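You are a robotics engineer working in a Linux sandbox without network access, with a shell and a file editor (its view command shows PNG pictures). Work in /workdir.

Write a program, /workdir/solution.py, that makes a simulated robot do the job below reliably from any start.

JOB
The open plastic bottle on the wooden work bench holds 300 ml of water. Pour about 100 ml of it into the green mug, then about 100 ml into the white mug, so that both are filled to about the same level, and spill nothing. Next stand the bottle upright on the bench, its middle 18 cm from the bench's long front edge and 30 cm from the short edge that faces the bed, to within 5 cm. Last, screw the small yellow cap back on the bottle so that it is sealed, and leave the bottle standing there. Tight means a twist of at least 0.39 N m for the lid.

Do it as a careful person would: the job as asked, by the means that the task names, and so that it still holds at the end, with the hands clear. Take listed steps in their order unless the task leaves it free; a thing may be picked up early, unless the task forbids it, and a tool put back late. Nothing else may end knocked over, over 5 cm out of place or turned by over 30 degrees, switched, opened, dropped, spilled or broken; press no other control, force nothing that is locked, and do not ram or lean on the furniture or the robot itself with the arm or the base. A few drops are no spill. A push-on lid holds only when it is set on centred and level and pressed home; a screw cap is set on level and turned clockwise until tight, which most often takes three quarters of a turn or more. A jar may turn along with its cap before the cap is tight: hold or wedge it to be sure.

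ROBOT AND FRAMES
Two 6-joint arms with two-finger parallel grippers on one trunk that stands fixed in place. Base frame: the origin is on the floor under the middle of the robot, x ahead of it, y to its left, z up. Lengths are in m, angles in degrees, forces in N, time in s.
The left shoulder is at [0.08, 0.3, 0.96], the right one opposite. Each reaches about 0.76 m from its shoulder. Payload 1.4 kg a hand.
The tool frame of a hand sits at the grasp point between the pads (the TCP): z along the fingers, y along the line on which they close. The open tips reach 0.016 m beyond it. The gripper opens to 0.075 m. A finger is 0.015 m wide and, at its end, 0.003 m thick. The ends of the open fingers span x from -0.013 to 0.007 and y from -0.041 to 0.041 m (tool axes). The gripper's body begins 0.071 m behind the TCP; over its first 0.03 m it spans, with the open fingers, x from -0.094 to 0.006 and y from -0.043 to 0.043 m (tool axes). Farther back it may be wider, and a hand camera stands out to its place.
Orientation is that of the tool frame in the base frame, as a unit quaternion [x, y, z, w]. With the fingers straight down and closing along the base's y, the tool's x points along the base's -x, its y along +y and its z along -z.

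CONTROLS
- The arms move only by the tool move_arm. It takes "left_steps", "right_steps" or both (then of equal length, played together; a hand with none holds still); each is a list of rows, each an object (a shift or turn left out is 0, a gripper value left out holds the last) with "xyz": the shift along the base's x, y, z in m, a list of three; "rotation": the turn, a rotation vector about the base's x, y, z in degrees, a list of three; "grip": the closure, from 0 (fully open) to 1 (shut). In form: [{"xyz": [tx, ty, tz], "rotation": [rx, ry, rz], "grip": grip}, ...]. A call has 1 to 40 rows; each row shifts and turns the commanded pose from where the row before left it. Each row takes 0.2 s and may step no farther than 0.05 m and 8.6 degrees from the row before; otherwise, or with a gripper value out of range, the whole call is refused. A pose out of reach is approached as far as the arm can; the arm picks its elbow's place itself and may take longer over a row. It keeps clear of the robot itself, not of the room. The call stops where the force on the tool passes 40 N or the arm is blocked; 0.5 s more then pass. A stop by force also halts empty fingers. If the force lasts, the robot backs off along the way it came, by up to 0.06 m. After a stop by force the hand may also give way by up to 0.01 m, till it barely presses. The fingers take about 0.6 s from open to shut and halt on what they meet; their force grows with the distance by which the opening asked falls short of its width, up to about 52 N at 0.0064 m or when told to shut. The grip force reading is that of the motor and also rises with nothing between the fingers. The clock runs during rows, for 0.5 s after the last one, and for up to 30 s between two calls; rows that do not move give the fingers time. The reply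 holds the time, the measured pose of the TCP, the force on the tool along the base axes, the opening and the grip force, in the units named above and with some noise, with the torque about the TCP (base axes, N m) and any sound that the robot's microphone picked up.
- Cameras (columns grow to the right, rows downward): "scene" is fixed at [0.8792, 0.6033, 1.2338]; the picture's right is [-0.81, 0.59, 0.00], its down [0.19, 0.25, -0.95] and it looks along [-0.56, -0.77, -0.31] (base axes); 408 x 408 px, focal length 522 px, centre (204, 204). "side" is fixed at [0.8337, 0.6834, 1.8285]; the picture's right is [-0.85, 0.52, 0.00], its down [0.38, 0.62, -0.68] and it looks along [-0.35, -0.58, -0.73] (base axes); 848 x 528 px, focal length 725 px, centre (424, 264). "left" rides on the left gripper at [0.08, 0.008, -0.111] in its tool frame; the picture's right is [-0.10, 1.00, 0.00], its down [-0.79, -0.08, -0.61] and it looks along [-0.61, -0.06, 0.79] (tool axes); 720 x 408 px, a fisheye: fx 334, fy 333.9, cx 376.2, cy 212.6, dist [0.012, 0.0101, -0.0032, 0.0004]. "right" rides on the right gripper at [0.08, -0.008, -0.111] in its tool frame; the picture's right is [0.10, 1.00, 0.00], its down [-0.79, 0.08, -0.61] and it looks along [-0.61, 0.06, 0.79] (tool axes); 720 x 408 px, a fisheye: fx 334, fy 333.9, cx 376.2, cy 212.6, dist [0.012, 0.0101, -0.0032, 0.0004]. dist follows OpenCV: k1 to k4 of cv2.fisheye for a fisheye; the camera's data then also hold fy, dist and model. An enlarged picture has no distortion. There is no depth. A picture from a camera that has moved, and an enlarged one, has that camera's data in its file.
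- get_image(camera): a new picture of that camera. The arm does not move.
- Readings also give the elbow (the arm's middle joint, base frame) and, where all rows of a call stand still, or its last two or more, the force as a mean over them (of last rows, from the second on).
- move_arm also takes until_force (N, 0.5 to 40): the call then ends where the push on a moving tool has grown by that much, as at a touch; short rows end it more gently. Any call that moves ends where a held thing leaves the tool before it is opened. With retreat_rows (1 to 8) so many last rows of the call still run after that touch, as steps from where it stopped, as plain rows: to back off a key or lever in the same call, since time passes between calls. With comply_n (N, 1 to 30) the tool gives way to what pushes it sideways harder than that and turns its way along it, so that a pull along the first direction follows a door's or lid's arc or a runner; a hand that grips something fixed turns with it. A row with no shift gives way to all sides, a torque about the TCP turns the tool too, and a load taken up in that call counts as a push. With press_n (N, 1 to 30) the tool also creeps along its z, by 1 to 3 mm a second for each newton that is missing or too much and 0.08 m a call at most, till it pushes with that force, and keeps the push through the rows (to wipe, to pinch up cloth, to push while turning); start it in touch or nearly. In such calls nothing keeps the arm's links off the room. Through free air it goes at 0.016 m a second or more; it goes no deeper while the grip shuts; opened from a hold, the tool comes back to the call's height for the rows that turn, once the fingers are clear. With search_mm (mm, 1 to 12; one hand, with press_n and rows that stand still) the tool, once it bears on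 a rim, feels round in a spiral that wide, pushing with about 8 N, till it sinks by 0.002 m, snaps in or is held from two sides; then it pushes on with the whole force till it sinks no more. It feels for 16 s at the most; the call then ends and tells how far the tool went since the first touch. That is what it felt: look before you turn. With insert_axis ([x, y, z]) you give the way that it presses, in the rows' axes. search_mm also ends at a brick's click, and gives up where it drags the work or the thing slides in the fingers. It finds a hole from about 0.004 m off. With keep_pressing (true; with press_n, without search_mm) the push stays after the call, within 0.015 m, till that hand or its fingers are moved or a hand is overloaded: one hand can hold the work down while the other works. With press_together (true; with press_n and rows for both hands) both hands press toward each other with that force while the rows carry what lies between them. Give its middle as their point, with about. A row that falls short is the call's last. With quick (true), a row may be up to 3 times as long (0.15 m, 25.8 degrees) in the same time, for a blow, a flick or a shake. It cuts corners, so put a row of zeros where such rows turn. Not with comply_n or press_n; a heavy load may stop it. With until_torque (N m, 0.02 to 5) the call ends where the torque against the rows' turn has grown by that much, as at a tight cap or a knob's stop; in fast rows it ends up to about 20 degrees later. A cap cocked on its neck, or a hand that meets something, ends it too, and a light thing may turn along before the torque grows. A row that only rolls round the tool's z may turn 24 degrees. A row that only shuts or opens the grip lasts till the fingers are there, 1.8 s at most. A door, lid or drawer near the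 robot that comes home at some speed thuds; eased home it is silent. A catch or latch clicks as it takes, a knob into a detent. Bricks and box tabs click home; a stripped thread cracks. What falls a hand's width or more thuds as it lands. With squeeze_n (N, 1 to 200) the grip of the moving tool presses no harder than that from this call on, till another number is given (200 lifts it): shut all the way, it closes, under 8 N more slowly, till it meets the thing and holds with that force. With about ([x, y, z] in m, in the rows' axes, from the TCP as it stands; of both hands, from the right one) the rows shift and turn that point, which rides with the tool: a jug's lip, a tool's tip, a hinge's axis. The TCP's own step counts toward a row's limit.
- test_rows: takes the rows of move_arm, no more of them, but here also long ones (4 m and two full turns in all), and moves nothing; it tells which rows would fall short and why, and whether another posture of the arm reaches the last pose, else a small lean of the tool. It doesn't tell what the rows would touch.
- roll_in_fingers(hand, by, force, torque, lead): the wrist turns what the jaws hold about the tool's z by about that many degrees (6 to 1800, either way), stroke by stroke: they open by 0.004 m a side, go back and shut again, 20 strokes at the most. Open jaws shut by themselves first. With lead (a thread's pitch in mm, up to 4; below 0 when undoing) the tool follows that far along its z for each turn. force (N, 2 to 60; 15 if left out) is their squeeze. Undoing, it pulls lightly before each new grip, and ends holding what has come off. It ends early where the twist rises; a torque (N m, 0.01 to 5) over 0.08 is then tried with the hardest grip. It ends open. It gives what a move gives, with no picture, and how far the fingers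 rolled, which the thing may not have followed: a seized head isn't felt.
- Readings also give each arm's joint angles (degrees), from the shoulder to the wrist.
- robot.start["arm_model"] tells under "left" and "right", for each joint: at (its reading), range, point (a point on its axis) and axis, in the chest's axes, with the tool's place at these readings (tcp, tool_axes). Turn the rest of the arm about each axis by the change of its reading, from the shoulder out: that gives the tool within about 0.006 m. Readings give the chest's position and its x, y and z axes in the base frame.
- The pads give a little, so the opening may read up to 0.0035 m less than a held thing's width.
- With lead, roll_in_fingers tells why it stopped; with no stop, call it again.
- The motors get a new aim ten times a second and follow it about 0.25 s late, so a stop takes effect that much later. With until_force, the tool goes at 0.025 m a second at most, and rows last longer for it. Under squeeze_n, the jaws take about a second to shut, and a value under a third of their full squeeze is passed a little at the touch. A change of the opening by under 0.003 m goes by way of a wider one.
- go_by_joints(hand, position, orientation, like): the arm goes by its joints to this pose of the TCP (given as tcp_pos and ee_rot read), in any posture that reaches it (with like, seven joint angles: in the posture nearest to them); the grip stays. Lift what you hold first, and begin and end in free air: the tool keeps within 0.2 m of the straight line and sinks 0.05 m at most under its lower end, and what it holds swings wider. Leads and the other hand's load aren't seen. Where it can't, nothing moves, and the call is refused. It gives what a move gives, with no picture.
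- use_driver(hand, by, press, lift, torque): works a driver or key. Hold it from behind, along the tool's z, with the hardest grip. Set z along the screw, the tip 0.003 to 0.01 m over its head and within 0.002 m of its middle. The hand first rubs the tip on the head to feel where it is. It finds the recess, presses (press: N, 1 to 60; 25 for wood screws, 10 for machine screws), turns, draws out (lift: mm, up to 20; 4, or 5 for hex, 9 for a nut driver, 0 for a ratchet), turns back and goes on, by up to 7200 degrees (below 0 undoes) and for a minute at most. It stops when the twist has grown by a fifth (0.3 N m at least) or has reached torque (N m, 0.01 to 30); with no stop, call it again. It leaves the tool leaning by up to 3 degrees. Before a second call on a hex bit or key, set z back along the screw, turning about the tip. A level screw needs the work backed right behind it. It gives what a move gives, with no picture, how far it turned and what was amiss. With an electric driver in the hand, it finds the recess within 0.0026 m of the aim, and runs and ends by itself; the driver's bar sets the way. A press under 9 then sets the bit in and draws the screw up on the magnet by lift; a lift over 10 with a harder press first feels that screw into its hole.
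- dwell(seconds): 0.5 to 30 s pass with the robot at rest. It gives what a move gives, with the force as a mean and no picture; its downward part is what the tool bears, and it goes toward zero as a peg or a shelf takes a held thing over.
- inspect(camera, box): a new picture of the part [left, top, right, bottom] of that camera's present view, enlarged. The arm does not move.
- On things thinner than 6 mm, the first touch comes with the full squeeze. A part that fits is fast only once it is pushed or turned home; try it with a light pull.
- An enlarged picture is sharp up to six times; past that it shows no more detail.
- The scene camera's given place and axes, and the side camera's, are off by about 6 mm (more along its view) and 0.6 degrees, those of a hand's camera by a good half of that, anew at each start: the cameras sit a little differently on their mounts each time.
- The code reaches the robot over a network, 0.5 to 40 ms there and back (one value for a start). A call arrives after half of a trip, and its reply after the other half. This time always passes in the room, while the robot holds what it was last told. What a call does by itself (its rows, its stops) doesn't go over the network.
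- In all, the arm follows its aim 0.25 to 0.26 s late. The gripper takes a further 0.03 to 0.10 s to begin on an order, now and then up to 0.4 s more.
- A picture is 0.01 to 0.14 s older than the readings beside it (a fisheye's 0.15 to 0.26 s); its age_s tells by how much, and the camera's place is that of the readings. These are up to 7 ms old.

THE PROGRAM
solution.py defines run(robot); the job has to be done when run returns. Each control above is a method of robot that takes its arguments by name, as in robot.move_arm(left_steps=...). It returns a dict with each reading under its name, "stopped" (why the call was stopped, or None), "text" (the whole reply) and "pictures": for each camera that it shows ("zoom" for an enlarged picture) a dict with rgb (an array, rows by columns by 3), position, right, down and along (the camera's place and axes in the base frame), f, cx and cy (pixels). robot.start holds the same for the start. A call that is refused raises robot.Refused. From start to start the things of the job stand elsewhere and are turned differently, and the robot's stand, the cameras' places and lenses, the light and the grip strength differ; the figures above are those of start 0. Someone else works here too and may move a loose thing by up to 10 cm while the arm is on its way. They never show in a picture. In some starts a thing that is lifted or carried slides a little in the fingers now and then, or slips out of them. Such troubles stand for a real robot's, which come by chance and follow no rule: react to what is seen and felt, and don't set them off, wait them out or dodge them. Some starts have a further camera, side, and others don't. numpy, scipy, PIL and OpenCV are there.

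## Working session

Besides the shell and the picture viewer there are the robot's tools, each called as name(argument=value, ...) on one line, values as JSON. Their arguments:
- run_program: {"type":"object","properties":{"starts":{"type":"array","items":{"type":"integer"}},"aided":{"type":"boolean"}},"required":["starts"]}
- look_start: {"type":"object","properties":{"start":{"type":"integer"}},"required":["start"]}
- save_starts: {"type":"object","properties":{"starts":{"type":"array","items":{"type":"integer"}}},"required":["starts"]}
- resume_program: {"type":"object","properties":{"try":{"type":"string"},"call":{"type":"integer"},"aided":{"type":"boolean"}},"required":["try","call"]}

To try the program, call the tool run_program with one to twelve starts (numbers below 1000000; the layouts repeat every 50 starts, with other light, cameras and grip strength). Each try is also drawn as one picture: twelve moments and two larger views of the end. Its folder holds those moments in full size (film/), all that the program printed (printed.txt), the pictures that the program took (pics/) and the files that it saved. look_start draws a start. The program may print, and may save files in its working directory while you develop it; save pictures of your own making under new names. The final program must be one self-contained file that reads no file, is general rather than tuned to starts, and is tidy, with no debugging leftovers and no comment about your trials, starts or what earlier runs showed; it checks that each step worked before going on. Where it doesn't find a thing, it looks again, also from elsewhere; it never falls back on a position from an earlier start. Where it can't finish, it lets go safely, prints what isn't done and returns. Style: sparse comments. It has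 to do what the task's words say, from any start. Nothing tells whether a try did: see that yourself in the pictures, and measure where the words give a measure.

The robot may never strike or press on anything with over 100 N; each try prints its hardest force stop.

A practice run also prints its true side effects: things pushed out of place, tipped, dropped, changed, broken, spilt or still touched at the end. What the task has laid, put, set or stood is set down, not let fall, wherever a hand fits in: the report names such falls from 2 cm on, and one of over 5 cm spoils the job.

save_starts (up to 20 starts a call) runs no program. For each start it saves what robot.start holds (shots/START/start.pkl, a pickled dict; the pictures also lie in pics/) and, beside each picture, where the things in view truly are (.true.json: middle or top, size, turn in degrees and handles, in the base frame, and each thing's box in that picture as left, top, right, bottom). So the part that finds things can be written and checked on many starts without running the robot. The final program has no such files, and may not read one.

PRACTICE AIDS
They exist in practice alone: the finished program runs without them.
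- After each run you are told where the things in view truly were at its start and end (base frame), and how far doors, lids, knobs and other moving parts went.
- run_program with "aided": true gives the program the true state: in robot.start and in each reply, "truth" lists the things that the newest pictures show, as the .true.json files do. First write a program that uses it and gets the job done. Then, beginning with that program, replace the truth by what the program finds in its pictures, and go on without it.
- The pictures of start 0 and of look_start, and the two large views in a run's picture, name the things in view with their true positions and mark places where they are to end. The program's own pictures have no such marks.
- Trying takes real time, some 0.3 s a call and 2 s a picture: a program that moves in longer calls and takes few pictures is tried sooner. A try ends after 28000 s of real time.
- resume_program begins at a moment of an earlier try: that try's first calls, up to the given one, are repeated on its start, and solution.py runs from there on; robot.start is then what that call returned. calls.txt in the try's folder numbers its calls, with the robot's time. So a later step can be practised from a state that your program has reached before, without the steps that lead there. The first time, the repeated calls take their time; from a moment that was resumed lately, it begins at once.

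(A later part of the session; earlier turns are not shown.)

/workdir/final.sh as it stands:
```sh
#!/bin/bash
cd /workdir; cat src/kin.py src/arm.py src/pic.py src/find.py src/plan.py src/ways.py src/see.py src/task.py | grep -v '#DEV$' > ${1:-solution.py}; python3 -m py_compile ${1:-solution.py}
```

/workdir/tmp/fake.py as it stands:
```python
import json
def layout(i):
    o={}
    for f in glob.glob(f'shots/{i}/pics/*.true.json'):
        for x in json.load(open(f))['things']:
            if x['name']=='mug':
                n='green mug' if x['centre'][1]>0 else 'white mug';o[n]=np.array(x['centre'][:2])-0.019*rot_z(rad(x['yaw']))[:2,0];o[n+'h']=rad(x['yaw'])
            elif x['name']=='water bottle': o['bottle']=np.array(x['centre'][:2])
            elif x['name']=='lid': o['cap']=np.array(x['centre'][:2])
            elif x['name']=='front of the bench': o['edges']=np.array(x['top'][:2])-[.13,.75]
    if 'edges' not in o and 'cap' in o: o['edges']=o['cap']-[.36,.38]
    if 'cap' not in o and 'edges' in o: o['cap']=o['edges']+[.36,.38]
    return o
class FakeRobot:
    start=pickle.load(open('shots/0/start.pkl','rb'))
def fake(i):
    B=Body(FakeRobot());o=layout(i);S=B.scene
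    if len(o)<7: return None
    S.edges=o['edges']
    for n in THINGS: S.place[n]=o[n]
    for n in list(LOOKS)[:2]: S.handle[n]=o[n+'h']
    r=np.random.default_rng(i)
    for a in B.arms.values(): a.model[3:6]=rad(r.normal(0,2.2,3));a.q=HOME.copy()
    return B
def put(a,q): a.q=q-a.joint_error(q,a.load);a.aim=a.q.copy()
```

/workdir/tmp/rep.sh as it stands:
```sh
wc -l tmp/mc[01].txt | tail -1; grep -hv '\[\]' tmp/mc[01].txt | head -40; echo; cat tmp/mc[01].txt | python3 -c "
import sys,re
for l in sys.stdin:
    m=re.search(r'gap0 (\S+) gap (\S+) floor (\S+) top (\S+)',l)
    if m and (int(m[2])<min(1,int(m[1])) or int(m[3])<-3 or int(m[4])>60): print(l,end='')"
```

```bash
cd /workdir && grep -v 'review\|sight\|turn\|regrip' runs/035_start14024/say.txt | cut -c1-190 | head -60; bash tmp/rep.sh | head -30
```

```text
way [130.     -45.      87.9153] [-0.008   0.0101  0.0647  0.0027 -0.0032  0.0073] [ 57.2707  78.6294 -69.9741  38.0198 -28.9085 -70.0967]
  hold 2 0.5625 0.7188 2 True 0.0092 6.2591 0.0577 [0.5075 0.1808 0.8802] 83.1454 <[0.503, 0.179, 0.875] 85 -132>
exact [-180, -180, 6, 13, 14, 18, 22, 26, 30, 34, 38, 42] [[-0.1085  0.002 ]
 [-0.0103  0.0004]
 [ 0.994  -0.004 ]]
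back <[0.498, 0.188, 0.87] 3 -75> time: 115.2
left_tcp_pos: [0.3228, 0.2832, 0.8833]
left_ee_rot: [0.846, -0.352, 0.129, 0.379]
left_ft_force: [0.4, -0.6, 0.8]
left_wrist_torque: [0.04, 0.04, -0.02]
left_grip_width: 0.0749
left_grasp_
  hold 7 0.6719 0.7344 1 True 0.0066 4.1168 0.0577 [0.4518 0.152  0.8711] 2.8719 <[0.449, 0.15, 0.868] 3 -90>
  hold 10 0.6875 0.7344 1 False 0.0067 3.9633 0.0577 [0.4713 0.1029 0.8693] 2.4467 <[0.468, 0.102, 0.867] 2 -115>
  down 0.001 0.0014 <[0.471, 0.104, 0.867] 1 -114>
  down 0.006 0.0012 <[0.472, 0.106, 0.867] 1 -114>
stood [0.4699 0.1003] <[0.47, 0.1, 0.866] 0 -131>
grip left 0.0593 32.9 <[0.47, 0.1, 0.866] 0 -131>
  hold 55 0.625 0.7656 1 False 0.0016 1.3417 0.0593 [0.4725 0.0996 0.8681] 1.3417 <[0.47, 0.1, 0.866] 0 -131>
  hold 57 0.6875 0.8281 10 True 0.0228 0.6913 0.0585 [0.471  0.1015 0.8686] 0.9074 <[0.469, 0.102, 0.867] 1 -132>
TROUBLE 57 196.2 the bottle has slipped in the fingers
  down 0.001 0.0005 <[0.469, 0.102, 0.867] 1 -132>
  down 0.006 -0.0003 <[0.47, 0.102, 0.867] 1 -132>
stood [0.4691 0.0978] <[0.469, 0.101, 0.866] 0 -132>
grip right 0.0597 32.3 <[0.469, 0.101, 0.867] 0 -132>
  hold 105 0.6562 0.7812 1 True 0.0012 1.8352 0.0597 [0.4702 0.1019 0.8658] 2.1428 <[0.469, 0.101, 0.867] 0 -132>
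  hold 108 0.6875 0.8125 4 True 0.0085 2.8759 0.0616 [0.4672 0.1003 0.8803] 2.76 <[0.464, 0.098, 0.867] 0 -130>
fill green mug right [140. -45.]
  hold 110 0.7656 0.8125 2 True 0.0204 0.3005 0.0589 [0.4938 0.1595 0.8697] 1.7036 <[0.491, 0.159, 0.867] 3 -99>
TROUBLE 110 247.8 the bottle has slipped in the fingers
  down 0.001 0.0003 <[0.491, 0.16, 0.868] 3 -98>
  down 0.006 -0.0002 <[0.491, 0.161, 0.868] 3 -97>
stood [0.4931 0.1449] <[0.492, 0.145, 0.866] 0 -129>
grip right 0.0597 32.3 <[0.492, 0.145, 0.866] 0 -129>
  hold 162 0.6875 0.7812 1 True 0.0028 1.2981 0.0597 [0.4934 0.1464 0.8671] 1.6096 <[0.492, 0.145, 0.866] 0 -129>
  hold 166 0.6406 0.7656 1 False 0.0003 0.284 0.0597 [0.4912 0.1441 0.883 ] 1.4101 <[0.489, 0.143, 0.88] 0 -129>
fill green mug right [130. -45.]
  hold 168 0.6719 0.7656 1 False 0.0003 0.3198 0.0597 [0.5003 0.1852 0.8806] 1.6951 <[0.497, 0.186, 0.879] 2 -89>
  hold 173 0.6094 0.7656 1 False 0.0005 0.6559 0.0597 [0.4981 0.191  0.8623] 54.6319 <[0.495, 0.191, 0.859] 55 -104>
  hold 176 0.5781 0.7656 1 False 0.0007 0.7206 0.0597 [0.5061 0.1817 0.8586] 72.3093 <[0.503, 0.182, 0.855] 73 -119>
  hold 179 0.6094 0.7656 1 False 0.0004 0.4891 0.0597 [0.5063 0.182  0.866 ] 77.3978 <[0.503, 0.183, 0.863] 77 -124>
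  level 183 343.5 82.4124 82.6988 None 8.0 82.7 0.0 0.0 [0.0007 0.0004 0.0003] <[0.504, 0.182, 0.871] 82 -130>
  level 185 344.3 82.9124 83.1931 None 8.0 82.7 0.0 0.0 [0.0006 0.0007 0.0006] <[0.504, 0.181, 0.871] 83 -130>
  level 187 345.1 83.4124 83.7553 None 9.1356 82.7 0.0 0.0 [0.0012 0.0006 0.0006] <[0.504, 0.181, 0.872] 83 -131>
  hold 188 0.6406 0.7656 1 False 0.0005 0.5603 0.0597 [0.5067 0.1811 0.8753] 83.2757 <[0.504, 0.181, 0.872] 83 -131>
  level 190 345.9 83.9124 84.3249 None 11.9423 82.7 0.0 0.0 [0.0014 0.0009 0.0011] <[0.504, 0.181, 0.872] 84 -131>
  level 192 346.7 84.4124 84.9393 None 16.0941 82.7 0.0 0.0 [ 0.0004 -0.0003  0.0008] <[0.504, 0.182, 0.873] 85 -132>
  level 194 347.5 84.9124 85.2 None 21.3284 82.7 0.407 1.5389 [0.0012 0.001  0.0032] <[0.504, 0.181, 0.871] 85 -132>
  level 196 348.2 85.4124 85.8305 None 26.6709 82.7 1.2762 2.7402 [0.0011 0.0013 0.0034] <[0.503, 0.181, 0.872] 85 -133>
  hold 197 0.6406 0.7656 1 False 0.0005 0.569 0.0597 [0.5068 0.1805 0.875 ] 85.3287 <[0.503, 0.181, 0.872] 85 -133>
  level 199 349.0 85.9124 86.491 43.0714 33.6268 82.7 2.2833 3.2937 [0.0006 0.0004 0.0014] <[0.504, 0.182, 0.874] 86 -134>
  level 201 350.0 86.3777 86.6982 49.3714 47.1421 82.5426 3.3769 3.6813 [ 0.0004  0.0003 -0.0006] <[0.504, 0.182, 0.876] 86 -134>
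  level 203 350.7 86.7342 86.9996 54.0636 54.0243 82.5054 4.6036 4.3479 [0.0004 0.0005 0.0001] <[0.504, 0.182, 0.876] 87 -135>
  level 205 351.5 87.0171 87.3698 61.9837 60.5796 82.5048 5.7904 4.1387 [0.0006 0.0008 0.0007] <[0.504, 0.181, 0.876] 87 -135>
  hold 206 0.6406 0.7656 1 False 0.0006 0.5994 0.0597 [0.507  0.1811 0.8795] 86.8535 <[0.504, 0.181, 0.876] 87 -135>
  level 208 352.3 87.2301 87.3721 68.7656 67.3001 82.4814 7.0619 4.5928 [0.0006 0.0008 0.0005] <[0.504, 0.181, 0.876] 87 -135>
  level 210 353.1 87.3856 87.7511 74.1235 73.4149 82.457 8.3208 4.5232 [0.0007 0.0013 0.0019] <[0.504, 0.181, 0.875] 87 -135>
  level 212 353.8 87.5156 87.827 78.615 77.9688 82.4451 9.6703 5.0468 [0.0017 0.0006 0.0017] <[0.503, 0.182, 0.875] 88 -135>
  level 214 354.6 87.6456 87.9397 82.0744 82.7419 82.4344 11.005 4.9576 [0.0021 0.001  0.0011] <[0.503, 0.181, 0.876] 88 -135>
  level 216 355.3 87.7756 87.8864 88.2674 85.9928 82.4455 12.2751 4.5852 [ 0.0013 -0.0001  0.0001] <[0.503, 0.183, 0.877] 88 -135>
  322 total
588 ok g [-3.  2. -3.] elbow -61 gap0 14 gap 14 floor 6 top 41 lean 0 ['the right arm has no way there.'] 9s
635 ok - [-2.  3. -6.] elbow -33 gap0 102 gap 22 floor 6 top 41 lean 0 ['the left arm has no way there.'] 8s
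638 ok g [-2. -2. -5.] elbow -61 gap0 15 gap 10 floor 6 top 41 lean 0 ['the right arm has no way there.'] 9s
643 ok w [-8.  3. -3.] elbow -41 gap0 13 gap 7 floor 6 top 41 lean 0 ['the left arm has no way there.'] 11s
707 ok - [-0.  1. -6.] elbow 46 gap0 60 gap 61 floor 1 top 5 lean 0 ['this grip gives no way to pour into the white mug.'] 12s
745 ok - [-3.  2. -5.] elbow 33 gap0 37 gap 5 floor 6 top 41 lean 0 ['the left arm has no way there.'] 10s
477 ok g [-8.  0. -6.] elbow -28 gap0 15 gap 1 floor 6 top 42 lean 0 ['this grip gives no way to pour into the white mug.'] 6s
483 ok w [-1.  4. -6.] elbow -35 gap0 14 gap 6 floor 6 top 42 lean 0 ['the left arm has no way there.'] 10s
527 ok g [-10.  -0.  -4.] elbow -34 gap0 14 gap 3 floor 6 top 42 lean 0 ['this grip gives no way to pour into the white mug.'] 6s

639 ok w [ -4.  -1. -11.] elbow 13 gap0 14 gap -1 floor 6 top 42 lean 0 [] 13s
647 ok - [-6. -2. -7.] elbow 67 gap0 37 gap -1 floor 6 top 42 lean 0 [] 9s
648 ok w [-16.  -2. -10.] elbow -9 gap0 12 gap -6 floor 6 top 41 lean 0 [] 6s
766 ok g [-24.   3. -11.] elbow -51 gap0 14 gap 0 floor 6 top 42 lean 0 [] 9s
784 ok w [ -2.  -0. -11.] elbow 5 gap0 14 gap -0 floor 6 top 41 lean 0 [] 11s
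```

View /workdir/runs/035_start14024/film.png

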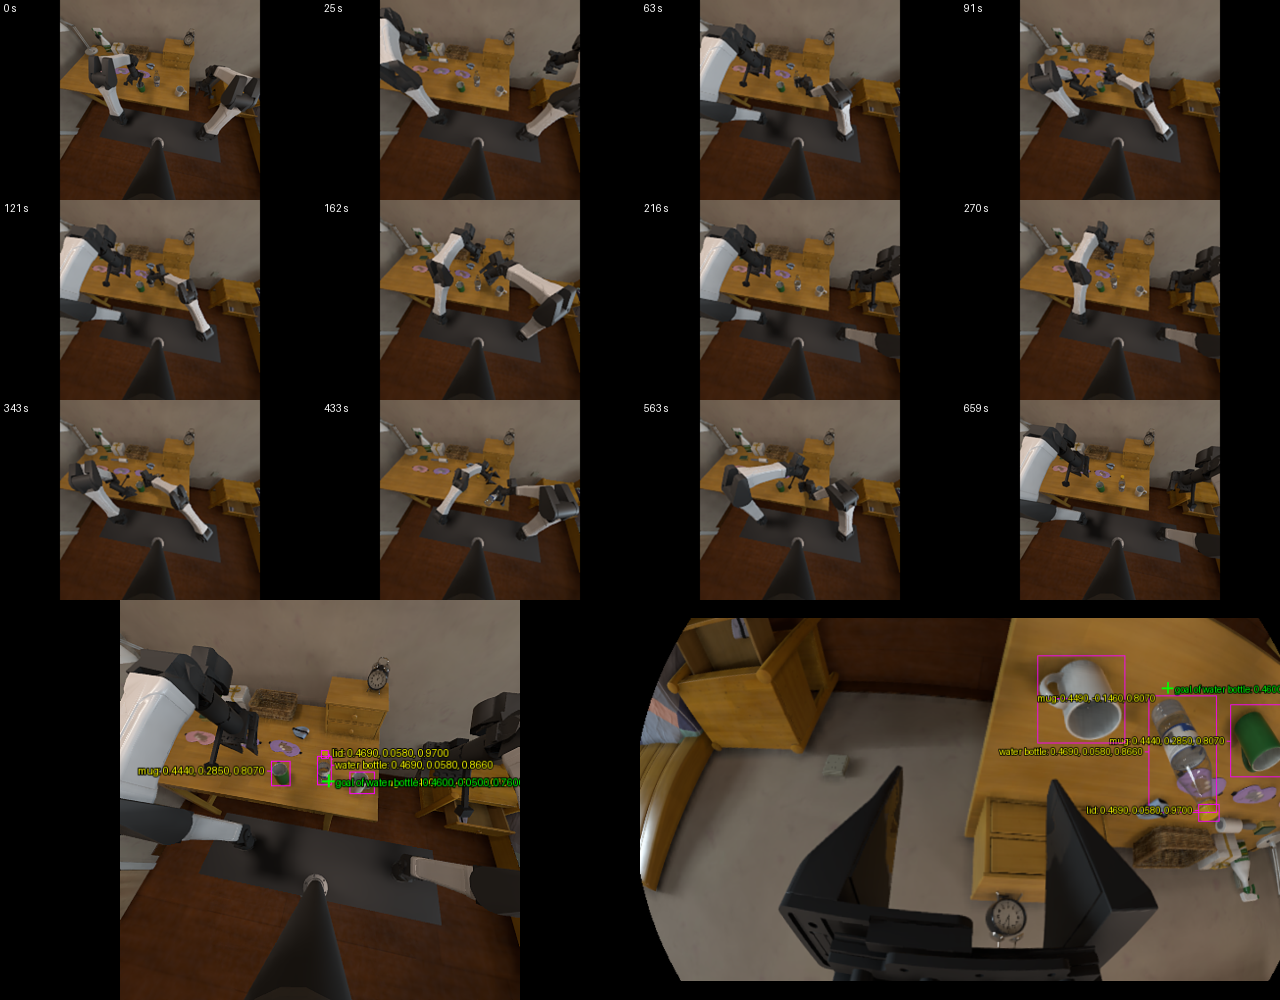

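```bash
cd /workdir && ./final.sh tmp/final.py; python3 tmp/lint.py | grep -v 'unused \[\] set()'; ./final.sh && cp -r src tmp/src_036 && cp solution.py tmp/solution_036.py; diff tmp/solution_033.py solution.py | grep '^>' | cut -c3-; python3 - <<'EOF'
import glob,random
used={int(f.split('start')[1]) for f in glob.glob('runs/*start*')}|{int(f.split('/')[1]) for f in glob.glob('shots/[0-9]*')}
random.seed(36);L=list(range(50));random.shuffle(L)
n=[l+50*random.randrange(400,19000) for l in L];assert not used&set(n)
for i in range(0,48,12): print(n[i:i+12])
EOF
```

```text
unused top ['run']
add unused set() undefined {'slots', 'H', 'g'} shadows set()
over_neck unused set() undefined {'bottle', 'yaw', 'self'} shadows set()
2054 lines; docstrings 86 comments 9 long 0
from itertools import islice
from scipy.optimize import least_squares
    def trace_nearly(self, arm, poses):
        """A path that comes as close to the poses as the joints' ranges allow, for moves that cannot be left undone."""
        low, high = arm.model[:6] + [JOINT_LOW + JOINT_RESERVE, JOINT_HIGH - JOINT_RESERVE]
        path = [arm.joints]
        for T in poses:
            joints = arm.joints_for(T)
            if self.reserve(arm, joints) < JOINT_RESERVE:
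                joints = least_squares(lambda q: pose_difference(arm.tool_at(q), T) * POSE_SCALE,
                                       path[-1].clip(low + 0.001, high - 0.001), bounds=(low, high), max_nfev=15).x
            path.append(joints)
        return path[1:]

def standable(hold):
    """The hold itself or, if the hand would then meet the bench, one that stands the bottle a little aslant."""
    balls = hand_balls(0.075)
    holds = [squared_up(hold) @ pose(rot_y(-lean), 0 * UP) for lean in np.linspace(0, 0.25, 11)]
    return next((T for T in holds if (apply(inverse(T), balls[:, :3])[:, 2] > balls[:, 3]).all()), holds[-1])


    def can_rest(self, xy, holds):
        """Whether a place is free and each of some arms can have its hold on the bottle there."""
        return self.is_free(xy) and all(len(self.bottle_grips(arm, xy, [hold])) > 2 for arm, hold in holds)
            self.stand_bottle(self.way_to_rest(near, [(each, self.hold_for(each)) for each in self.arms]))
        grips = self.planner.bottle_grips(self.carrier, xy, [standable(self.hold)])
    def way_to_rest(self, near, holds):
        places = near + sorted(grid((-0.3, 0.31), (-0.3, 0.31), 0.03), key=np.linalg.norm)
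        for xy in islice((xy for xy in places if self.planner.can_rest(xy, holds)), 8):
            path = self.way_down(xy)
            if path:
                return path
        raise Trouble("there is no free place for the bottle")

    def stand_bottle(self, path):
        self.travel(self.carrier, path, 0.6)
    def upright_grip(self):
        """The tool pose that stands the held bottle right where it is."""
        tool, hold = self.carrier.tool, standable(self.hold)
        return turned(standing(apply(tool @ hold, GRIP_HEIGHT * UP)), yaw_of(tool)) @ inverse(hold)

        holds = [(arm, standable(self.hold)), (arm, CARRYING[0])]
        there = bottle[2, 3] < BENCH_Z + 0.03 and self.planner.can_rest(bottle[:2, 3], holds)
        if not (there and self.planner.room(arm, [self.upright_grip()], ["load"], arm.opening, 0.0)):
            self.body.move(arm, self.way_to_rest(bottle[:2, 3], holds), 0.5)
        grip = self.upright_grip() if upright else arm.tool
        self.scene.place["bottle"] = (arm.tool @ self.hold)[:2, 3]
        if ways or not self.carrier:
            self.take_bottle(first(best_first(ways), f"there is no way to pour into the {name}")[0])
        arm = self.carrier
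            self.stand_bottle(self.way_down(xy))
        trace = self.body.trace if tilt > self.tilt else self.body.trace_nearly
        self.body.move(self.arm, trace(self.arm, [moved(T @ inverse(hold), self.drift) for T in poses]), speed)
            self.body.go_home(self.watcher)
[830313, 439710, 79883, 406838, 851028, 777497, 851972, 504919, 761694, 158452, 404708, 514514]
[352996, 294486, 310829, 124320, 412637, 632459, 730699, 912806, 46592, 643366, 590348, 820945]
[298793, 898657, 943580, 435675, 159374, 182041, 764512, 363931, 386576, 602154, 261784, 249739]
[316835, 905173, 160127, 796367, 473265, 478711, 503540, 24282, 905150, 511705, 937218, 117701]
```

run_program(starts=[830313,439710,79883,406838,851028,777497,851972,504919,761694,158452,404708,514514])

```text
start 830313: the program ran to its end; ended at 495 s after 439 calls; force stops 0; side effects: none; picture: runs/036_start830313/film.png
truly, at the start (base frame, m): water bottle middle [0.575, 0.11, 0.866], turned 3.0 degrees; mug middle [0.443, 0.111, 0.807], turned -139.0 degrees; mug middle [0.51, -0.178, 0.807], turned 140.0 degrees; front of the bench top [0.46, 0.45, 0.76], turned -90.0 degrees; purple sleep mask middle [0.701, 0.28, 0.763], its own corners [[0.669, 0.355, 0.763], [0.641, 0.224, 0.763], [0.728, 0.208, 0.763], [0.755, 0.335, 0.763]], 91% lying open; lid middle [0.69, 0.08, 0.766], turned -90.0 degrees; purple sleep mask middle [0.696, 0.55, 0.763], its own corners [[0.64, 0.61, 0.763], [0.659, 0.478, 0.763], [0.746, 0.491, 0.763], [0.728, 0.62, 0.763]], 91% lying open
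truly, at the end (base frame, m): water bottle middle [0.516, 0.005, 0.866], turned -36.0 degrees; mug middle [0.443, 0.111, 0.807], turned -139.0 degrees; mug middle [0.51, -0.178, 0.807], turned 140.0 degrees; front of the bench top [0.46, 0.45, 0.76], turned -90.0 degrees; lid middle [0.516, 0.005, 0.97], turned -25.0 degrees
truly, parts that move: upper mask drawer slides from 0 (shut) to 170 (open) mm: 0 at the start, 0 to 0 on the way, 0 at the end; lower mask drawer slides from 0 (shut) to 170 (open) mm: 0 at the start, 0 to 0 on the way, 0 at the end; right bench drawer slides from 0 (shut) to 390 (open) mm: 0 at the start, 0 to 0 on the way, 0 at the end
Trouble: the bottle has slipped in the fingers.
The green mug holds about 98 ml, going by its waterline.
The white mug holds about 97 ml, going by its waterline.
The cap is tight, at a twist of about 0.72 N m.
The bottle stands 0.6 cm from its place.

start 439710: the program ran to its end; ended at 413 s after 378 calls; force stops 0; side effects: none; picture: runs/036_start439710/film.png
truly, at the start (base frame, m): water bottle middle [0.563, 0.071, 0.866], turned -37.0 degrees; mug middle [0.477, 0.252, 0.807], turned 98.0 degrees; mug middle [0.571, -0.222, 0.807], turned 59.0 degrees; front of the bench top [0.46, 0.4, 0.76], turned -90.0 degrees; purple sleep mask middle [0.701, 0.23, 0.763], its own corners [[0.669, 0.305, 0.763], [0.641, 0.174, 0.763], [0.728, 0.158, 0.763], [0.755, 0.285, 0.763]], 91% lying open; purple sleep mask middle [0.696, 0.5, 0.763], its own corners [[0.64, 0.56, 0.763], [0.659, 0.428, 0.763], [0.746, 0.441, 0.763], [0.728, 0.57, 0.763]], 91% lying open; lid middle [0.69, 0.03, 0.766], turned -90.0 degrees
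truly, at the end (base frame, m): water bottle middle [0.51, -0.053, 0.866], turned -56.0 degrees; mug middle [0.477, 0.252, 0.807], turned 98.0 degrees; mug middle [0.571, -0.222, 0.807], turned 59.0 degrees; front of the bench top [0.46, 0.4, 0.76], turned -90.0 degrees; lid middle [0.51, -0.053, 0.97], turned -33.0 degrees
truly, parts that move: right bench drawer slides from 0 (shut) to 390 (open) mm: 0 at the start, 0 to 0 on the way, 0 at the end; upper mask drawer slides from 0 (shut) to 170 (open) mm: 0 at the start, 0 to 0 on the way, 0 at the end; lower mask drawer slides from 0 (shut) to 170 (open) mm: 0 at the start, 0 to 0 on the way, 0 at the end
The green mug holds about 100 ml, going by its waterline.
The white mug holds about 99 ml, going by its waterline.
The cap is tight, at a twist of about 0.76 N m.
The bottle stands 0.3 cm from its place.

start 79883: the program ran to its end; ended at 411 s after 381 calls; force stops 0; side effects: none; picture: runs/036_start79883/film.png
truly, at the start (base frame, m): water bottle middle [0.53, 0.117, 0.866], turned 12.0 degrees; mug middle [0.467, 0.237, 0.807], turned 83.0 degrees; mug middle [0.453, -0.213, 0.807], turned -88.0 degrees; front of the bench top [0.41, 0.45, 0.76], turned -90.0 degrees; purple sleep mask middle [0.651, 0.28, 0.763], its own corners [[0.619, 0.355, 0.763], [0.591, 0.224, 0.763], [0.678, 0.208, 0.763], [0.705, 0.335, 0.763]], 91% lying open; lid middle [0.64, 0.08, 0.766], turned -90.0 degrees; purple sleep mask middle [0.646, 0.55, 0.763], its own corners [[0.59, 0.61, 0.763], [0.609, 0.478, 0.763], [0.696, 0.491, 0.763], [0.678, 0.62, 0.763]], 91% lying open; blue sleep mask middle [0.798, 0.217, 0.768], its own corners [[0.847, 0.219, 0.763], [0.847, 0.219, 0.768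], [0.762, 0.24, 0.768], [0.762, 0.241, 0.763]], 46% lying open
truly, at the end (base frame, m): water bottle middle [0.451, 0.0, 0.866], turned -7.0 degrees; mug middle [0.467, 0.237, 0.807], turned 83.0 degrees; mug middle [0.453, -0.213, 0.807], turned -88.0 degrees; front of the bench top [0.41, 0.45, 0.76], turned -90.0 degrees; lid middle [0.451, 0.0, 0.97], turned -49.0 degrees
truly, parts that move: upper mask drawer slides from 0 (shut) to 170 (open) mm: 0 at the start, 0 to 0 on the way, 0 at the end; lower mask drawer slides from 0 (shut) to 170 (open) mm: 0 at the start, 0 to 0 on the way, 0 at the end
The green mug holds about 97 ml, going by its waterline.
The white mug holds about 93 ml, going by its waterline.
The cap is tight, at a twist of about 0.73 N m.
The bottle stands 0.9 cm from its place.

start 406838: the program ran to its end; ended at 449 s after 411 calls; force stops 0; side effects: none; picture: runs/036_start406838/film.png
truly, at the start (base frame, m): water bottle middle [0.475, 0.105, 0.866], turned -60.0 degrees; mug middle [0.501, 0.242, 0.807], turned 25.0 degrees; mug middle [0.447, -0.128, 0.807], turned 113.0 degrees; front of the bench top [0.41, 0.45, 0.76], turned -90.0 degrees; purple sleep mask middle [0.651, 0.28, 0.763], its own corners [[0.619, 0.355, 0.763], [0.591, 0.224, 0.763], [0.678, 0.208, 0.763], [0.705, 0.335, 0.763]], 91% lying open; lid middle [0.64, 0.08, 0.766], turned -90.0 degrees; purple sleep mask middle [0.646, 0.55, 0.763], its own corners [[0.59, 0.61, 0.763], [0.609, 0.478, 0.763], [0.696, 0.491, 0.763], [0.678, 0.62, 0.763]], 91% lying open; blue sleep mask middle [0.798, 0.217, 0.768], its own corners [[0.847, 0.219, 0.763], [0.847, 0.219, 0.768], [0.762, 0.24, 0.768], [0.762, 0.241, 0.763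]], 46% lying open
truly, at the end (base frame, m): water bottle middle [0.461, -0.008, 0.866], turned -54.0 degrees; mug middle [0.501, 0.242, 0.807], turned 25.0 degrees; mug middle [0.447, -0.128, 0.807], turned 113.0 degrees; front of the bench top [0.41, 0.45, 0.76], turned -90.0 degrees; lid middle [0.461, -0.008, 0.97], turned -10.0 degrees
truly, parts that move: right bench drawer slides from 0 (shut) to 390 (open) mm: 0 at the start, 0 to 0 on the way, 0 at the end; upper mask drawer slides from 0 (shut) to 170 (open) mm: 0 at the start, 0 to 0 on the way, 0 at the end; lower mask drawer slides from 0 (shut) to 170 (open) mm: 0 at the start, 0 to 0 on the way, 0 at the end
The green mug holds about 105 ml, going by its waterline.
The white mug holds about 102 ml, going by its waterline.
The cap is tight, at a twist of about 0.78 N m.
The bottle stands 0.8 cm from its place.

start 851028: the program ran to its end; ended at 416 s after 385 calls; force stops 0; side effects: none; picture: runs/036_start851028/film.png
truly, at the start (base frame, m): water bottle middle [0.496, 0.074, 0.866], turned 10.0 degrees; mug middle [0.527, 0.247, 0.807], turned 87.0 degrees; mug middle [0.57, -0.111, 0.807], turned -82.0 degrees; front of the bench top [0.46, 0.45, 0.76], turned -90.0 degrees; purple sleep mask middle [0.701, 0.28, 0.763], its own corners [[0.669, 0.355, 0.763], [0.641, 0.224, 0.763], [0.728, 0.208, 0.763], [0.755, 0.335, 0.763]], 91% lying open; lid middle [0.69, 0.08, 0.766], turned -90.0 degrees; purple sleep mask middle [0.696, 0.55, 0.763], its own corners [[0.64, 0.61, 0.763], [0.659, 0.478, 0.763], [0.746, 0.491, 0.763], [0.728, 0.62, 0.763]], 91% lying open
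truly, at the end (base frame, m): water bottle middle [0.518, 0.006, 0.866], turned -8.0 degrees; mug middle [0.527, 0.247, 0.807], turned 87.0 degrees; mug middle [0.571, -0.112, 0.807], turned -81.0 degrees; front of the bench top [0.46, 0.45, 0.76], turned -90.0 degrees; lid middle [0.518, 0.006, 0.97], turned -44.0 degrees
truly, parts that move: right bench drawer slides from 0 (shut) to 390 (open) mm: 0 at the start, 0 to 0 on the way, 0 at the end; upper mask drawer slides from 0 (shut) to 170 (open) mm: 0 at the start, 0 to 0 on the way, 0 at the end; lower mask drawer slides from 0 (shut) to 170 (open) mm: 0 at the start, 0 to 0 on the way, 0 at the end
The green mug holds about 100 ml, going by its waterline.
The white mug holds about 102 ml, going by its waterline.
The cap is tight, at a twist of about 0.73 N m.
The bottle stands 0.8 cm from its place.

start 777497: the program ran to its end; ended at 524 s after 485 calls; force stops 0; side effects: none; picture: runs/036_start777497/film.png
truly, at the start (base frame, m): water bottle middle [0.494, 0.098, 0.866], turned 92.0 degrees; mug middle [0.478, 0.303, 0.807], turned 63.0 degrees; mug middle [0.402, -0.213, 0.807], turned 126.0 degrees; front of the bench top [0.41, 0.45, 0.76], turned -90.0 degrees; purple sleep mask middle [0.651, 0.28, 0.763], its own corners [[0.619, 0.355, 0.763], [0.591, 0.224, 0.763], [0.678, 0.208, 0.763], [0.705, 0.335, 0.763]], 91% lying open; lid middle [0.64, 0.08, 0.766], turned -90.0 degrees; purple sleep mask middle [0.646, 0.55, 0.763], its own corners [[0.59, 0.61, 0.763], [0.609, 0.478, 0.763], [0.696, 0.491, 0.763], [0.678, 0.62, 0.763]], 91% lying open; blue sleep mask middle [0.798, 0.217, 0.768], its own corners [[0.847, 0.219, 0.763], [0.847, 0.219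, 0.768], [0.762, 0.24, 0.768], [0.762, 0.241, 0.763]], 46% lying open
truly, at the end (base frame, m): water bottle middle [0.46, 0.005, 0.866], turned 19.0 degrees; mug middle [0.478, 0.303, 0.807], turned 63.0 degrees; mug middle [0.402, -0.213, 0.807], turned 126.0 degrees; front of the bench top [0.41, 0.45, 0.76], turned -90.0 degrees; lid middle [0.46, 0.005, 0.97], turned -38.0 degrees
truly, parts that move: right bench drawer slides from 0 (shut) to 390 (open) mm: 0 at the start, 0 to 0 on the way, 0 at the end; upper mask drawer slides from 0 (shut) to 170 (open) mm: 0 at the start, 0 to 0 on the way, 0 at the end; lower mask drawer slides from 0 (shut) to 170 (open) mm: 0 at the start, 0 to 0 on the way, 0 at the end
The green mug holds about 102 ml, going by its waterline.
Trouble: the bottle has slipped in the fingers.
The white mug holds about 102 ml, going by its waterline.
The cap is tight, at a twist of about 0.71 N m.
The bottle stands 0.3 cm from its place.

start 851972: the program ran to its end; ended at 410 s after 378 calls; force stops 0; side effects: none; picture: runs/036_start851972/film.png
truly, at the start (base frame, m): water bottle middle [0.517, 0.036, 0.866], turned 179.0 degrees; mug middle [0.351, 0.222, 0.807], turned -120.0 degrees; mug middle [0.541, -0.163, 0.807], turned -44.0 degrees; front of the bench top [0.41, 0.4, 0.76], turned -90.0 degrees; purple sleep mask middle [0.651, 0.23, 0.763], its own corners [[0.619, 0.305, 0.763], [0.591, 0.174, 0.763], [0.678, 0.158, 0.763], [0.705, 0.285, 0.763]], 91% lying open; purple sleep mask middle [0.646, 0.5, 0.763], its own corners [[0.59, 0.56, 0.763], [0.609, 0.428, 0.763], [0.696, 0.441, 0.763], [0.678, 0.57, 0.763]], 91% lying open; lid middle [0.64, 0.03, 0.766], turned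 -90.0 degrees; blue sleep mask middle [0.798, 0.167, 0.768], its own corners [[0.847, 0.169, 0.763], [0.847, 0.169, 0.768], [0.762, 0.19, 0.768], [0.762, 0.191, 0.763]], 46% lying open
truly, at the end (base frame, m): water bottle middle [0.461, -0.051, 0.866], turned 174.0 degrees; mug middle [0.351, 0.222, 0.807], turned -120.0 degrees; mug middle [0.541, -0.163, 0.807], turned -44.0 degrees; front of the bench top [0.41, 0.4, 0.76], turned -90.0 degrees; lid middle [0.461, -0.051, 0.97], turned -35.0 degrees
truly, parts that move: upper mask drawer slides from 0 (shut) to 170 (open) mm: 0 at the start, 0 to 0 on the way, 0 at the end; lower mask drawer slides from 0 (shut) to 170 (open) mm: 0 at the start, 0 to 0 on the way, 0 at the end
The green mug holds about 99 ml, going by its waterline.
The white mug holds about 98 ml, going by its waterline.
The cap is tight, at a twist of about 0.77 N m.
The bottle stands 0.3 cm from its place.

start 504919: the program ran to its end; ended at 476 s after 465 calls; force stops 0; side effects: none; picture: runs/036_start504919/film.png
truly, at the start (base frame, m): water bottle middle [0.515, 0.14, 0.866], turned -123.0 degrees; mug middle [0.494, 0.339, 0.807], turned -50.0 degrees; mug middle [0.486, -0.18, 0.807], turned 86.0 degrees; front of the bench top [0.46, 0.5, 0.76], turned -90.0 degrees; purple sleep mask middle [0.701, 0.33, 0.763], its own corners [[0.669, 0.405, 0.763], [0.641, 0.274, 0.763], [0.728, 0.258, 0.763], [0.755, 0.385, 0.763]], 91% lying open; lid middle [0.69, 0.13, 0.766], turned -90.0 degrees; purple sleep mask middle [0.696, 0.6, 0.763], its own corners [[0.64, 0.66, 0.763], [0.659, 0.528, 0.763], [0.746, 0.541, 0.763], [0.728, 0.67, 0.763]], 91% lying open
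truly, at the end (base frame, m): water bottle middle [0.519, 0.052, 0.866], turned -152.0 degrees; mug middle [0.494, 0.339, 0.807], turned -50.0 degrees; mug middle [0.486, -0.18, 0.807], turned 86.0 degrees; front of the bench top [0.46, 0.5, 0.76], turned -90.0 degrees; lid middle [0.519, 0.052, 0.97], turned -36.0 degrees
truly, parts that move: right bench drawer slides from 0 (shut) to 390 (open) mm: 0 at the start, 0 to 0 on the way, 0 at the end; left bench drawer slides from 0 (shut) to 390 (open) mm: 0 at the start, 0 to 0 on the way, 0 at the end; upper mask drawer slides from 0 (shut) to 170 (open) mm: 0 at the start, 0 to 0 on the way, 0 at the end; lower mask drawer slides from 0 (shut) to 170 (open) mm: 0 at the start, 0 to 0 on the way, 0 at the end
The green mug holds about 101 ml, going by its waterline.
The white mug holds about 98 ml, going by its waterline.
The cap is tight, at a twist of about 0.69 N m.
The bottle stands 0.8 cm from its place.

start 761694: the program ran to its end; ended at 568 s after 554 calls; force stops 0; side effects: none; picture: runs/036_start761694/film.png
truly, at the start (base frame, m): water bottle middle [0.511, 0.029, 0.866], turned -33.0 degrees; mug middle [0.46, 0.262, 0.807], turned -151.0 degrees; mug middle [0.583, -0.254, 0.807], turned -42.0 degrees; front of the bench top [0.46, 0.4, 0.76], turned -90.0 degrees; purple sleep mask middle [0.701, 0.23, 0.763], its own corners [[0.669, 0.305, 0.763], [0.641, 0.174, 0.763], [0.728, 0.158, 0.763], [0.755, 0.285, 0.763]], 91% lying open; purple sleep mask middle [0.696, 0.5, 0.763], its own corners [[0.64, 0.56, 0.763], [0.659, 0.428, 0.763], [0.746, 0.441, 0.763], [0.728, 0.57, 0.763]], 91% lying open; lid middle [0.69, 0.03, 0.766], turned -90.0 degrees
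truly, at the end (base frame, m): water bottle middle [0.506, -0.052, 0.866], turned -56.0 degrees; mug middle [0.46, 0.262, 0.807], turned -150.0 degrees; mug middle [0.583, -0.254, 0.807], turned -41.0 degrees; front of the bench top [0.46, 0.4, 0.76], turned -90.0 degrees; lid middle [0.506, -0.052, 0.97], turned -37.0 degrees
truly, parts that move: right bench drawer slides from 0 (shut) to 390 (open) mm: 0 at the start, 0 to 0 on the way, 0 at the end; upper mask drawer slides from 0 (shut) to 170 (open) mm: 0 at the start, 0 to 0 on the way, 0 at the end; lower mask drawer slides from 0 (shut) to 170 (open) mm: 0 at the start, 0 to 0 on the way, 0 at the end
The green mug holds about 100 ml, going by its waterline.
Trouble: the bottle has slipped in the fingers.
Trouble: the bottle has slipped in the fingers.
The white mug holds about 98 ml, going by its waterline.
The cap is tight, at a twist of about 0.71 N m.
The bottle stands 0.5 cm from its place.

start 158452: the program ran to its end; ended at 484 s after 422 calls; force stops 0; side effects: none; picture: runs/036_start158452/film.png
truly, at the start (base frame, m): water bottle middle [0.489, 0.07, 0.866], turned -116.0 degrees; mug middle [0.438, 0.198, 0.807], turned 93.0 degrees; mug middle [0.427, -0.051, 0.807], turned -172.0 degrees; front of the bench top [0.36, 0.5, 0.76], turned -90.0 degrees; purple sleep mask middle [0.601, 0.33, 0.763], its own corners [[0.569, 0.405, 0.763], [0.541, 0.274, 0.763], [0.628, 0.258, 0.763], [0.655, 0.385, 0.763]], 91% lying open; lid middle [0.59, 0.13, 0.766], turned -90.0 degrees; blue sleep mask middle [0.748, 0.267, 0.768], its own corners [[0.797, 0.269, 0.763], [0.797, 0.269, 0.768], [0.712, 0.29, 0.768], [0.712, 0.291, 0.763]], 46% lying open;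 purple sleep mask middle [0.596, 0.6, 0.763], its own corners [[0.54, 0.66, 0.763], [0.559, 0.528, 0.763], [0.646, 0.541, 0.763], [0.628, 0.67, 0.763]], 91% lying open
truly, at the end (base frame, m): water bottle middle [0.416, 0.046, 0.866], turned -169.0 degrees; mug middle [0.438, 0.198, 0.807], turned 93.0 degrees; mug middle [0.427, -0.051, 0.807], turned -172.0 degrees; front of the bench top [0.36, 0.5, 0.76], turned -90.0 degrees; lid middle [0.416, 0.046, 0.97], turned -5.0 degrees
truly, parts that move: upper mask drawer slides from 0 (shut) to 170 (open) mm: 0 at the start, 0 to 0 on the way, 0 at the end; lower mask drawer slides from 0 (shut) to 170 (open) mm: 0 at the start, 0 to 0 on the way, 0 at the end
The green mug holds about 103 ml, going by its waterline.
The white mug holds about 97 ml, going by its waterline.
The cap is tight, at a twist of about 0.70 N m.
The bottle stands 0.8 cm from its place.

start 404708: the program ran to its end; ended at 408 s after 372 calls; force stops 0; side effects: none; picture: runs/036_start404708/film.png
truly, at the start (base frame, m): water bottle middle [0.545, -0.129, 0.866], turned 86.0 degrees; mug middle [0.463, 0.228, 0.807], turned 103.0 degrees; mug middle [0.464, -0.271, 0.807], turned -109.0 degrees; front of the bench top [0.46, 0.4, 0.76], turned -90.0 degrees; purple sleep mask middle [0.701, 0.23, 0.763], its own corners [[0.669, 0.305, 0.763], [0.641, 0.174, 0.763], [0.728, 0.158, 0.763], [0.755, 0.285, 0.763]], 91% lying open; purple sleep mask middle [0.696, 0.5, 0.763], its own corners [[0.64, 0.56, 0.763], [0.659, 0.428, 0.763], [0.746, 0.441, 0.763], [0.728, 0.57, 0.763]], 91% lying open; lid middle [0.69, 0.03, 0.766], turned -90.0 degrees
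truly, at the end (base frame, m): water bottle middle [0.507, -0.054, 0.866], turned 127.0 degrees; mug middle [0.463, 0.228, 0.807], turned 103.0 degrees; mug middle [0.464, -0.271, 0.807], turned -108.0 degrees; front of the bench top [0.46, 0.4, 0.76], turned -90.0 degrees; lid middle [0.507, -0.054, 0.97], turned -28.0 degrees
truly, parts that move: right bench drawer slides from 0 (shut) to 390 (open) mm: 0 at the start, 0 to 0 on the way, 0 at the end; upper mask drawer slides from 0 (shut) to 170 (open) mm: 0 at the start, 0 to 0 on the way, 0 at the end; lower mask drawer slides from 0 (shut) to 170 (open) mm: 0 at the start, 0 to 0 on the way, 0 at the end
The green mug holds about 103 ml, going by its waterline.
The white mug holds about 104 ml, going by its waterline.
The cap is tight, at a twist of about 0.73 N m.
The bottle stands 0.6 cm from its place.

start 514514: the program ran to its end; ended at 395 s after 358 calls; force stops 0; side effects: none; picture: runs/036_start514514/film.png
truly, at the start (base frame, m): water bottle middle [0.527, 0.017, 0.866], turned 91.0 degrees; mug middle [0.406, 0.09, 0.807], turned -101.0 degrees; mug middle [0.459, -0.245, 0.807], turned 99.0 degrees; front of the bench top [0.41, 0.4, 0.76], turned -90.0 degrees; purple sleep mask middle [0.651, 0.23, 0.763], its own corners [[0.619, 0.305, 0.763], [0.591, 0.174, 0.763], [0.678, 0.158, 0.763], [0.705, 0.285, 0.763]], 91% lying open; purple sleep mask middle [0.646, 0.5, 0.763], its own corners [[0.59, 0.56, 0.763], [0.609, 0.428, 0.763], [0.696, 0.441, 0.763], [0.678, 0.57, 0.763]], 91% lying open; lid middle [0.64, 0.03, 0.766], turned -90.0 degrees; blue sleep mask middle [0.798, 0.167, 0.768], its own corners [[0.847, 0.169, 0.763], [0.847, 0.169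, 0.768], [0.762, 0.19, 0.768], [0.762, 0.191, 0.763]], 46% lying open
truly, at the end (base frame, m): water bottle middle [0.462, -0.049, 0.866], turned 81.0 degrees; mug middle [0.406, 0.09, 0.807], turned -101.0 degrees; mug middle [0.459, -0.245, 0.807], turned 99.0 degrees; front of the bench top [0.41, 0.4, 0.76], turned -90.0 degrees; lid middle [0.462, -0.049, 0.97], turned -29.0 degrees
truly, parts that move: upper mask drawer slides from 0 (shut) to 170 (open) mm: 0 at the start, 0 to 0 on the way, 0 at the end; lower mask drawer slides from 0 (shut) to 170 (open) mm: 0 at the start, 0 to 0 on the way, 0 at the end
The green mug holds about 103 ml, going by its waterline.
The white mug holds about 95 ml, going by its waterline.
The cap is tight, at a twist of about 0.69 N m.
The bottle stands 0.2 cm from its place.
```

save_starts(starts=[830313,439710,79883,406838,851028,777497,851972,504919,761694,158452,404708,514514])

```text
shots/830313: start.pkl, pics/000_scene.true.json, pics/000_right.true.json, pics/000_left.true.json, pics/000_side.true.json
shots/439710: start.pkl, pics/000_scene.true.json, pics/000_right.true.json, pics/000_left.true.json, pics/000_side.true.json
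shots/79883: start.pkl, pics/000_scene.true.json, pics/000_right.true.json, pics/000_left.true.json, pics/000_side.true.json
shots/406838: start.pkl, pics/000_scene.true.json, pics/000_right.true.json, pics/000_left.true.json, pics/000_side.true.json
shots/851028: start.pkl, pics/000_scene.true.json, pics/000_right.true.json, pics/000_left.true.json, pics/000_side.true.json
shots/777497: start.pkl, pics/000_scene.true.json, pics/000_right.true.json, pics/000_left.true.json, pics/000_side.true.json
shots/851972: start.pkl, pics/000_scene.true.json, pics/000_right.true.json, pics/000_left.true.json, pics/000_side.true.json
shots/504919: start.pkl, pics/000_scene.true.json, pics/000_right.true.json, pics/000_left.true.json, pics/000_side.true.json
shots/761694: start.pkl, pics/000_scene.true.json, pics/000_right.true.json, pics/000_left.true.json, pics/000_side.true.json
shots/158452: start.pkl, pics/000_scene.true.json, pics/000_right.true.json, pics/000_left.true.json, pics/000_side.true.json
shots/404708: start.pkl, pics/000_scene.true.json, pics/000_right.true.json, pics/000_left.true.json, pics/000_side.true.json
shots/514514: start.pkl, pics/000_scene.true.json, pics/000_right.true.json, pics/000_left.true.json, pics/000_side.true.json
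```

```bash
cd /workdir; grep -c . tmp/mc0.txt; grep FAIL tmp/mc0.txt; python3 tmp/f1.py runs/036*; (nohup python3 tmp/t32.py 0 1 300 > tmp/mc1.txt 2>&1 &)
```

```text
424
```

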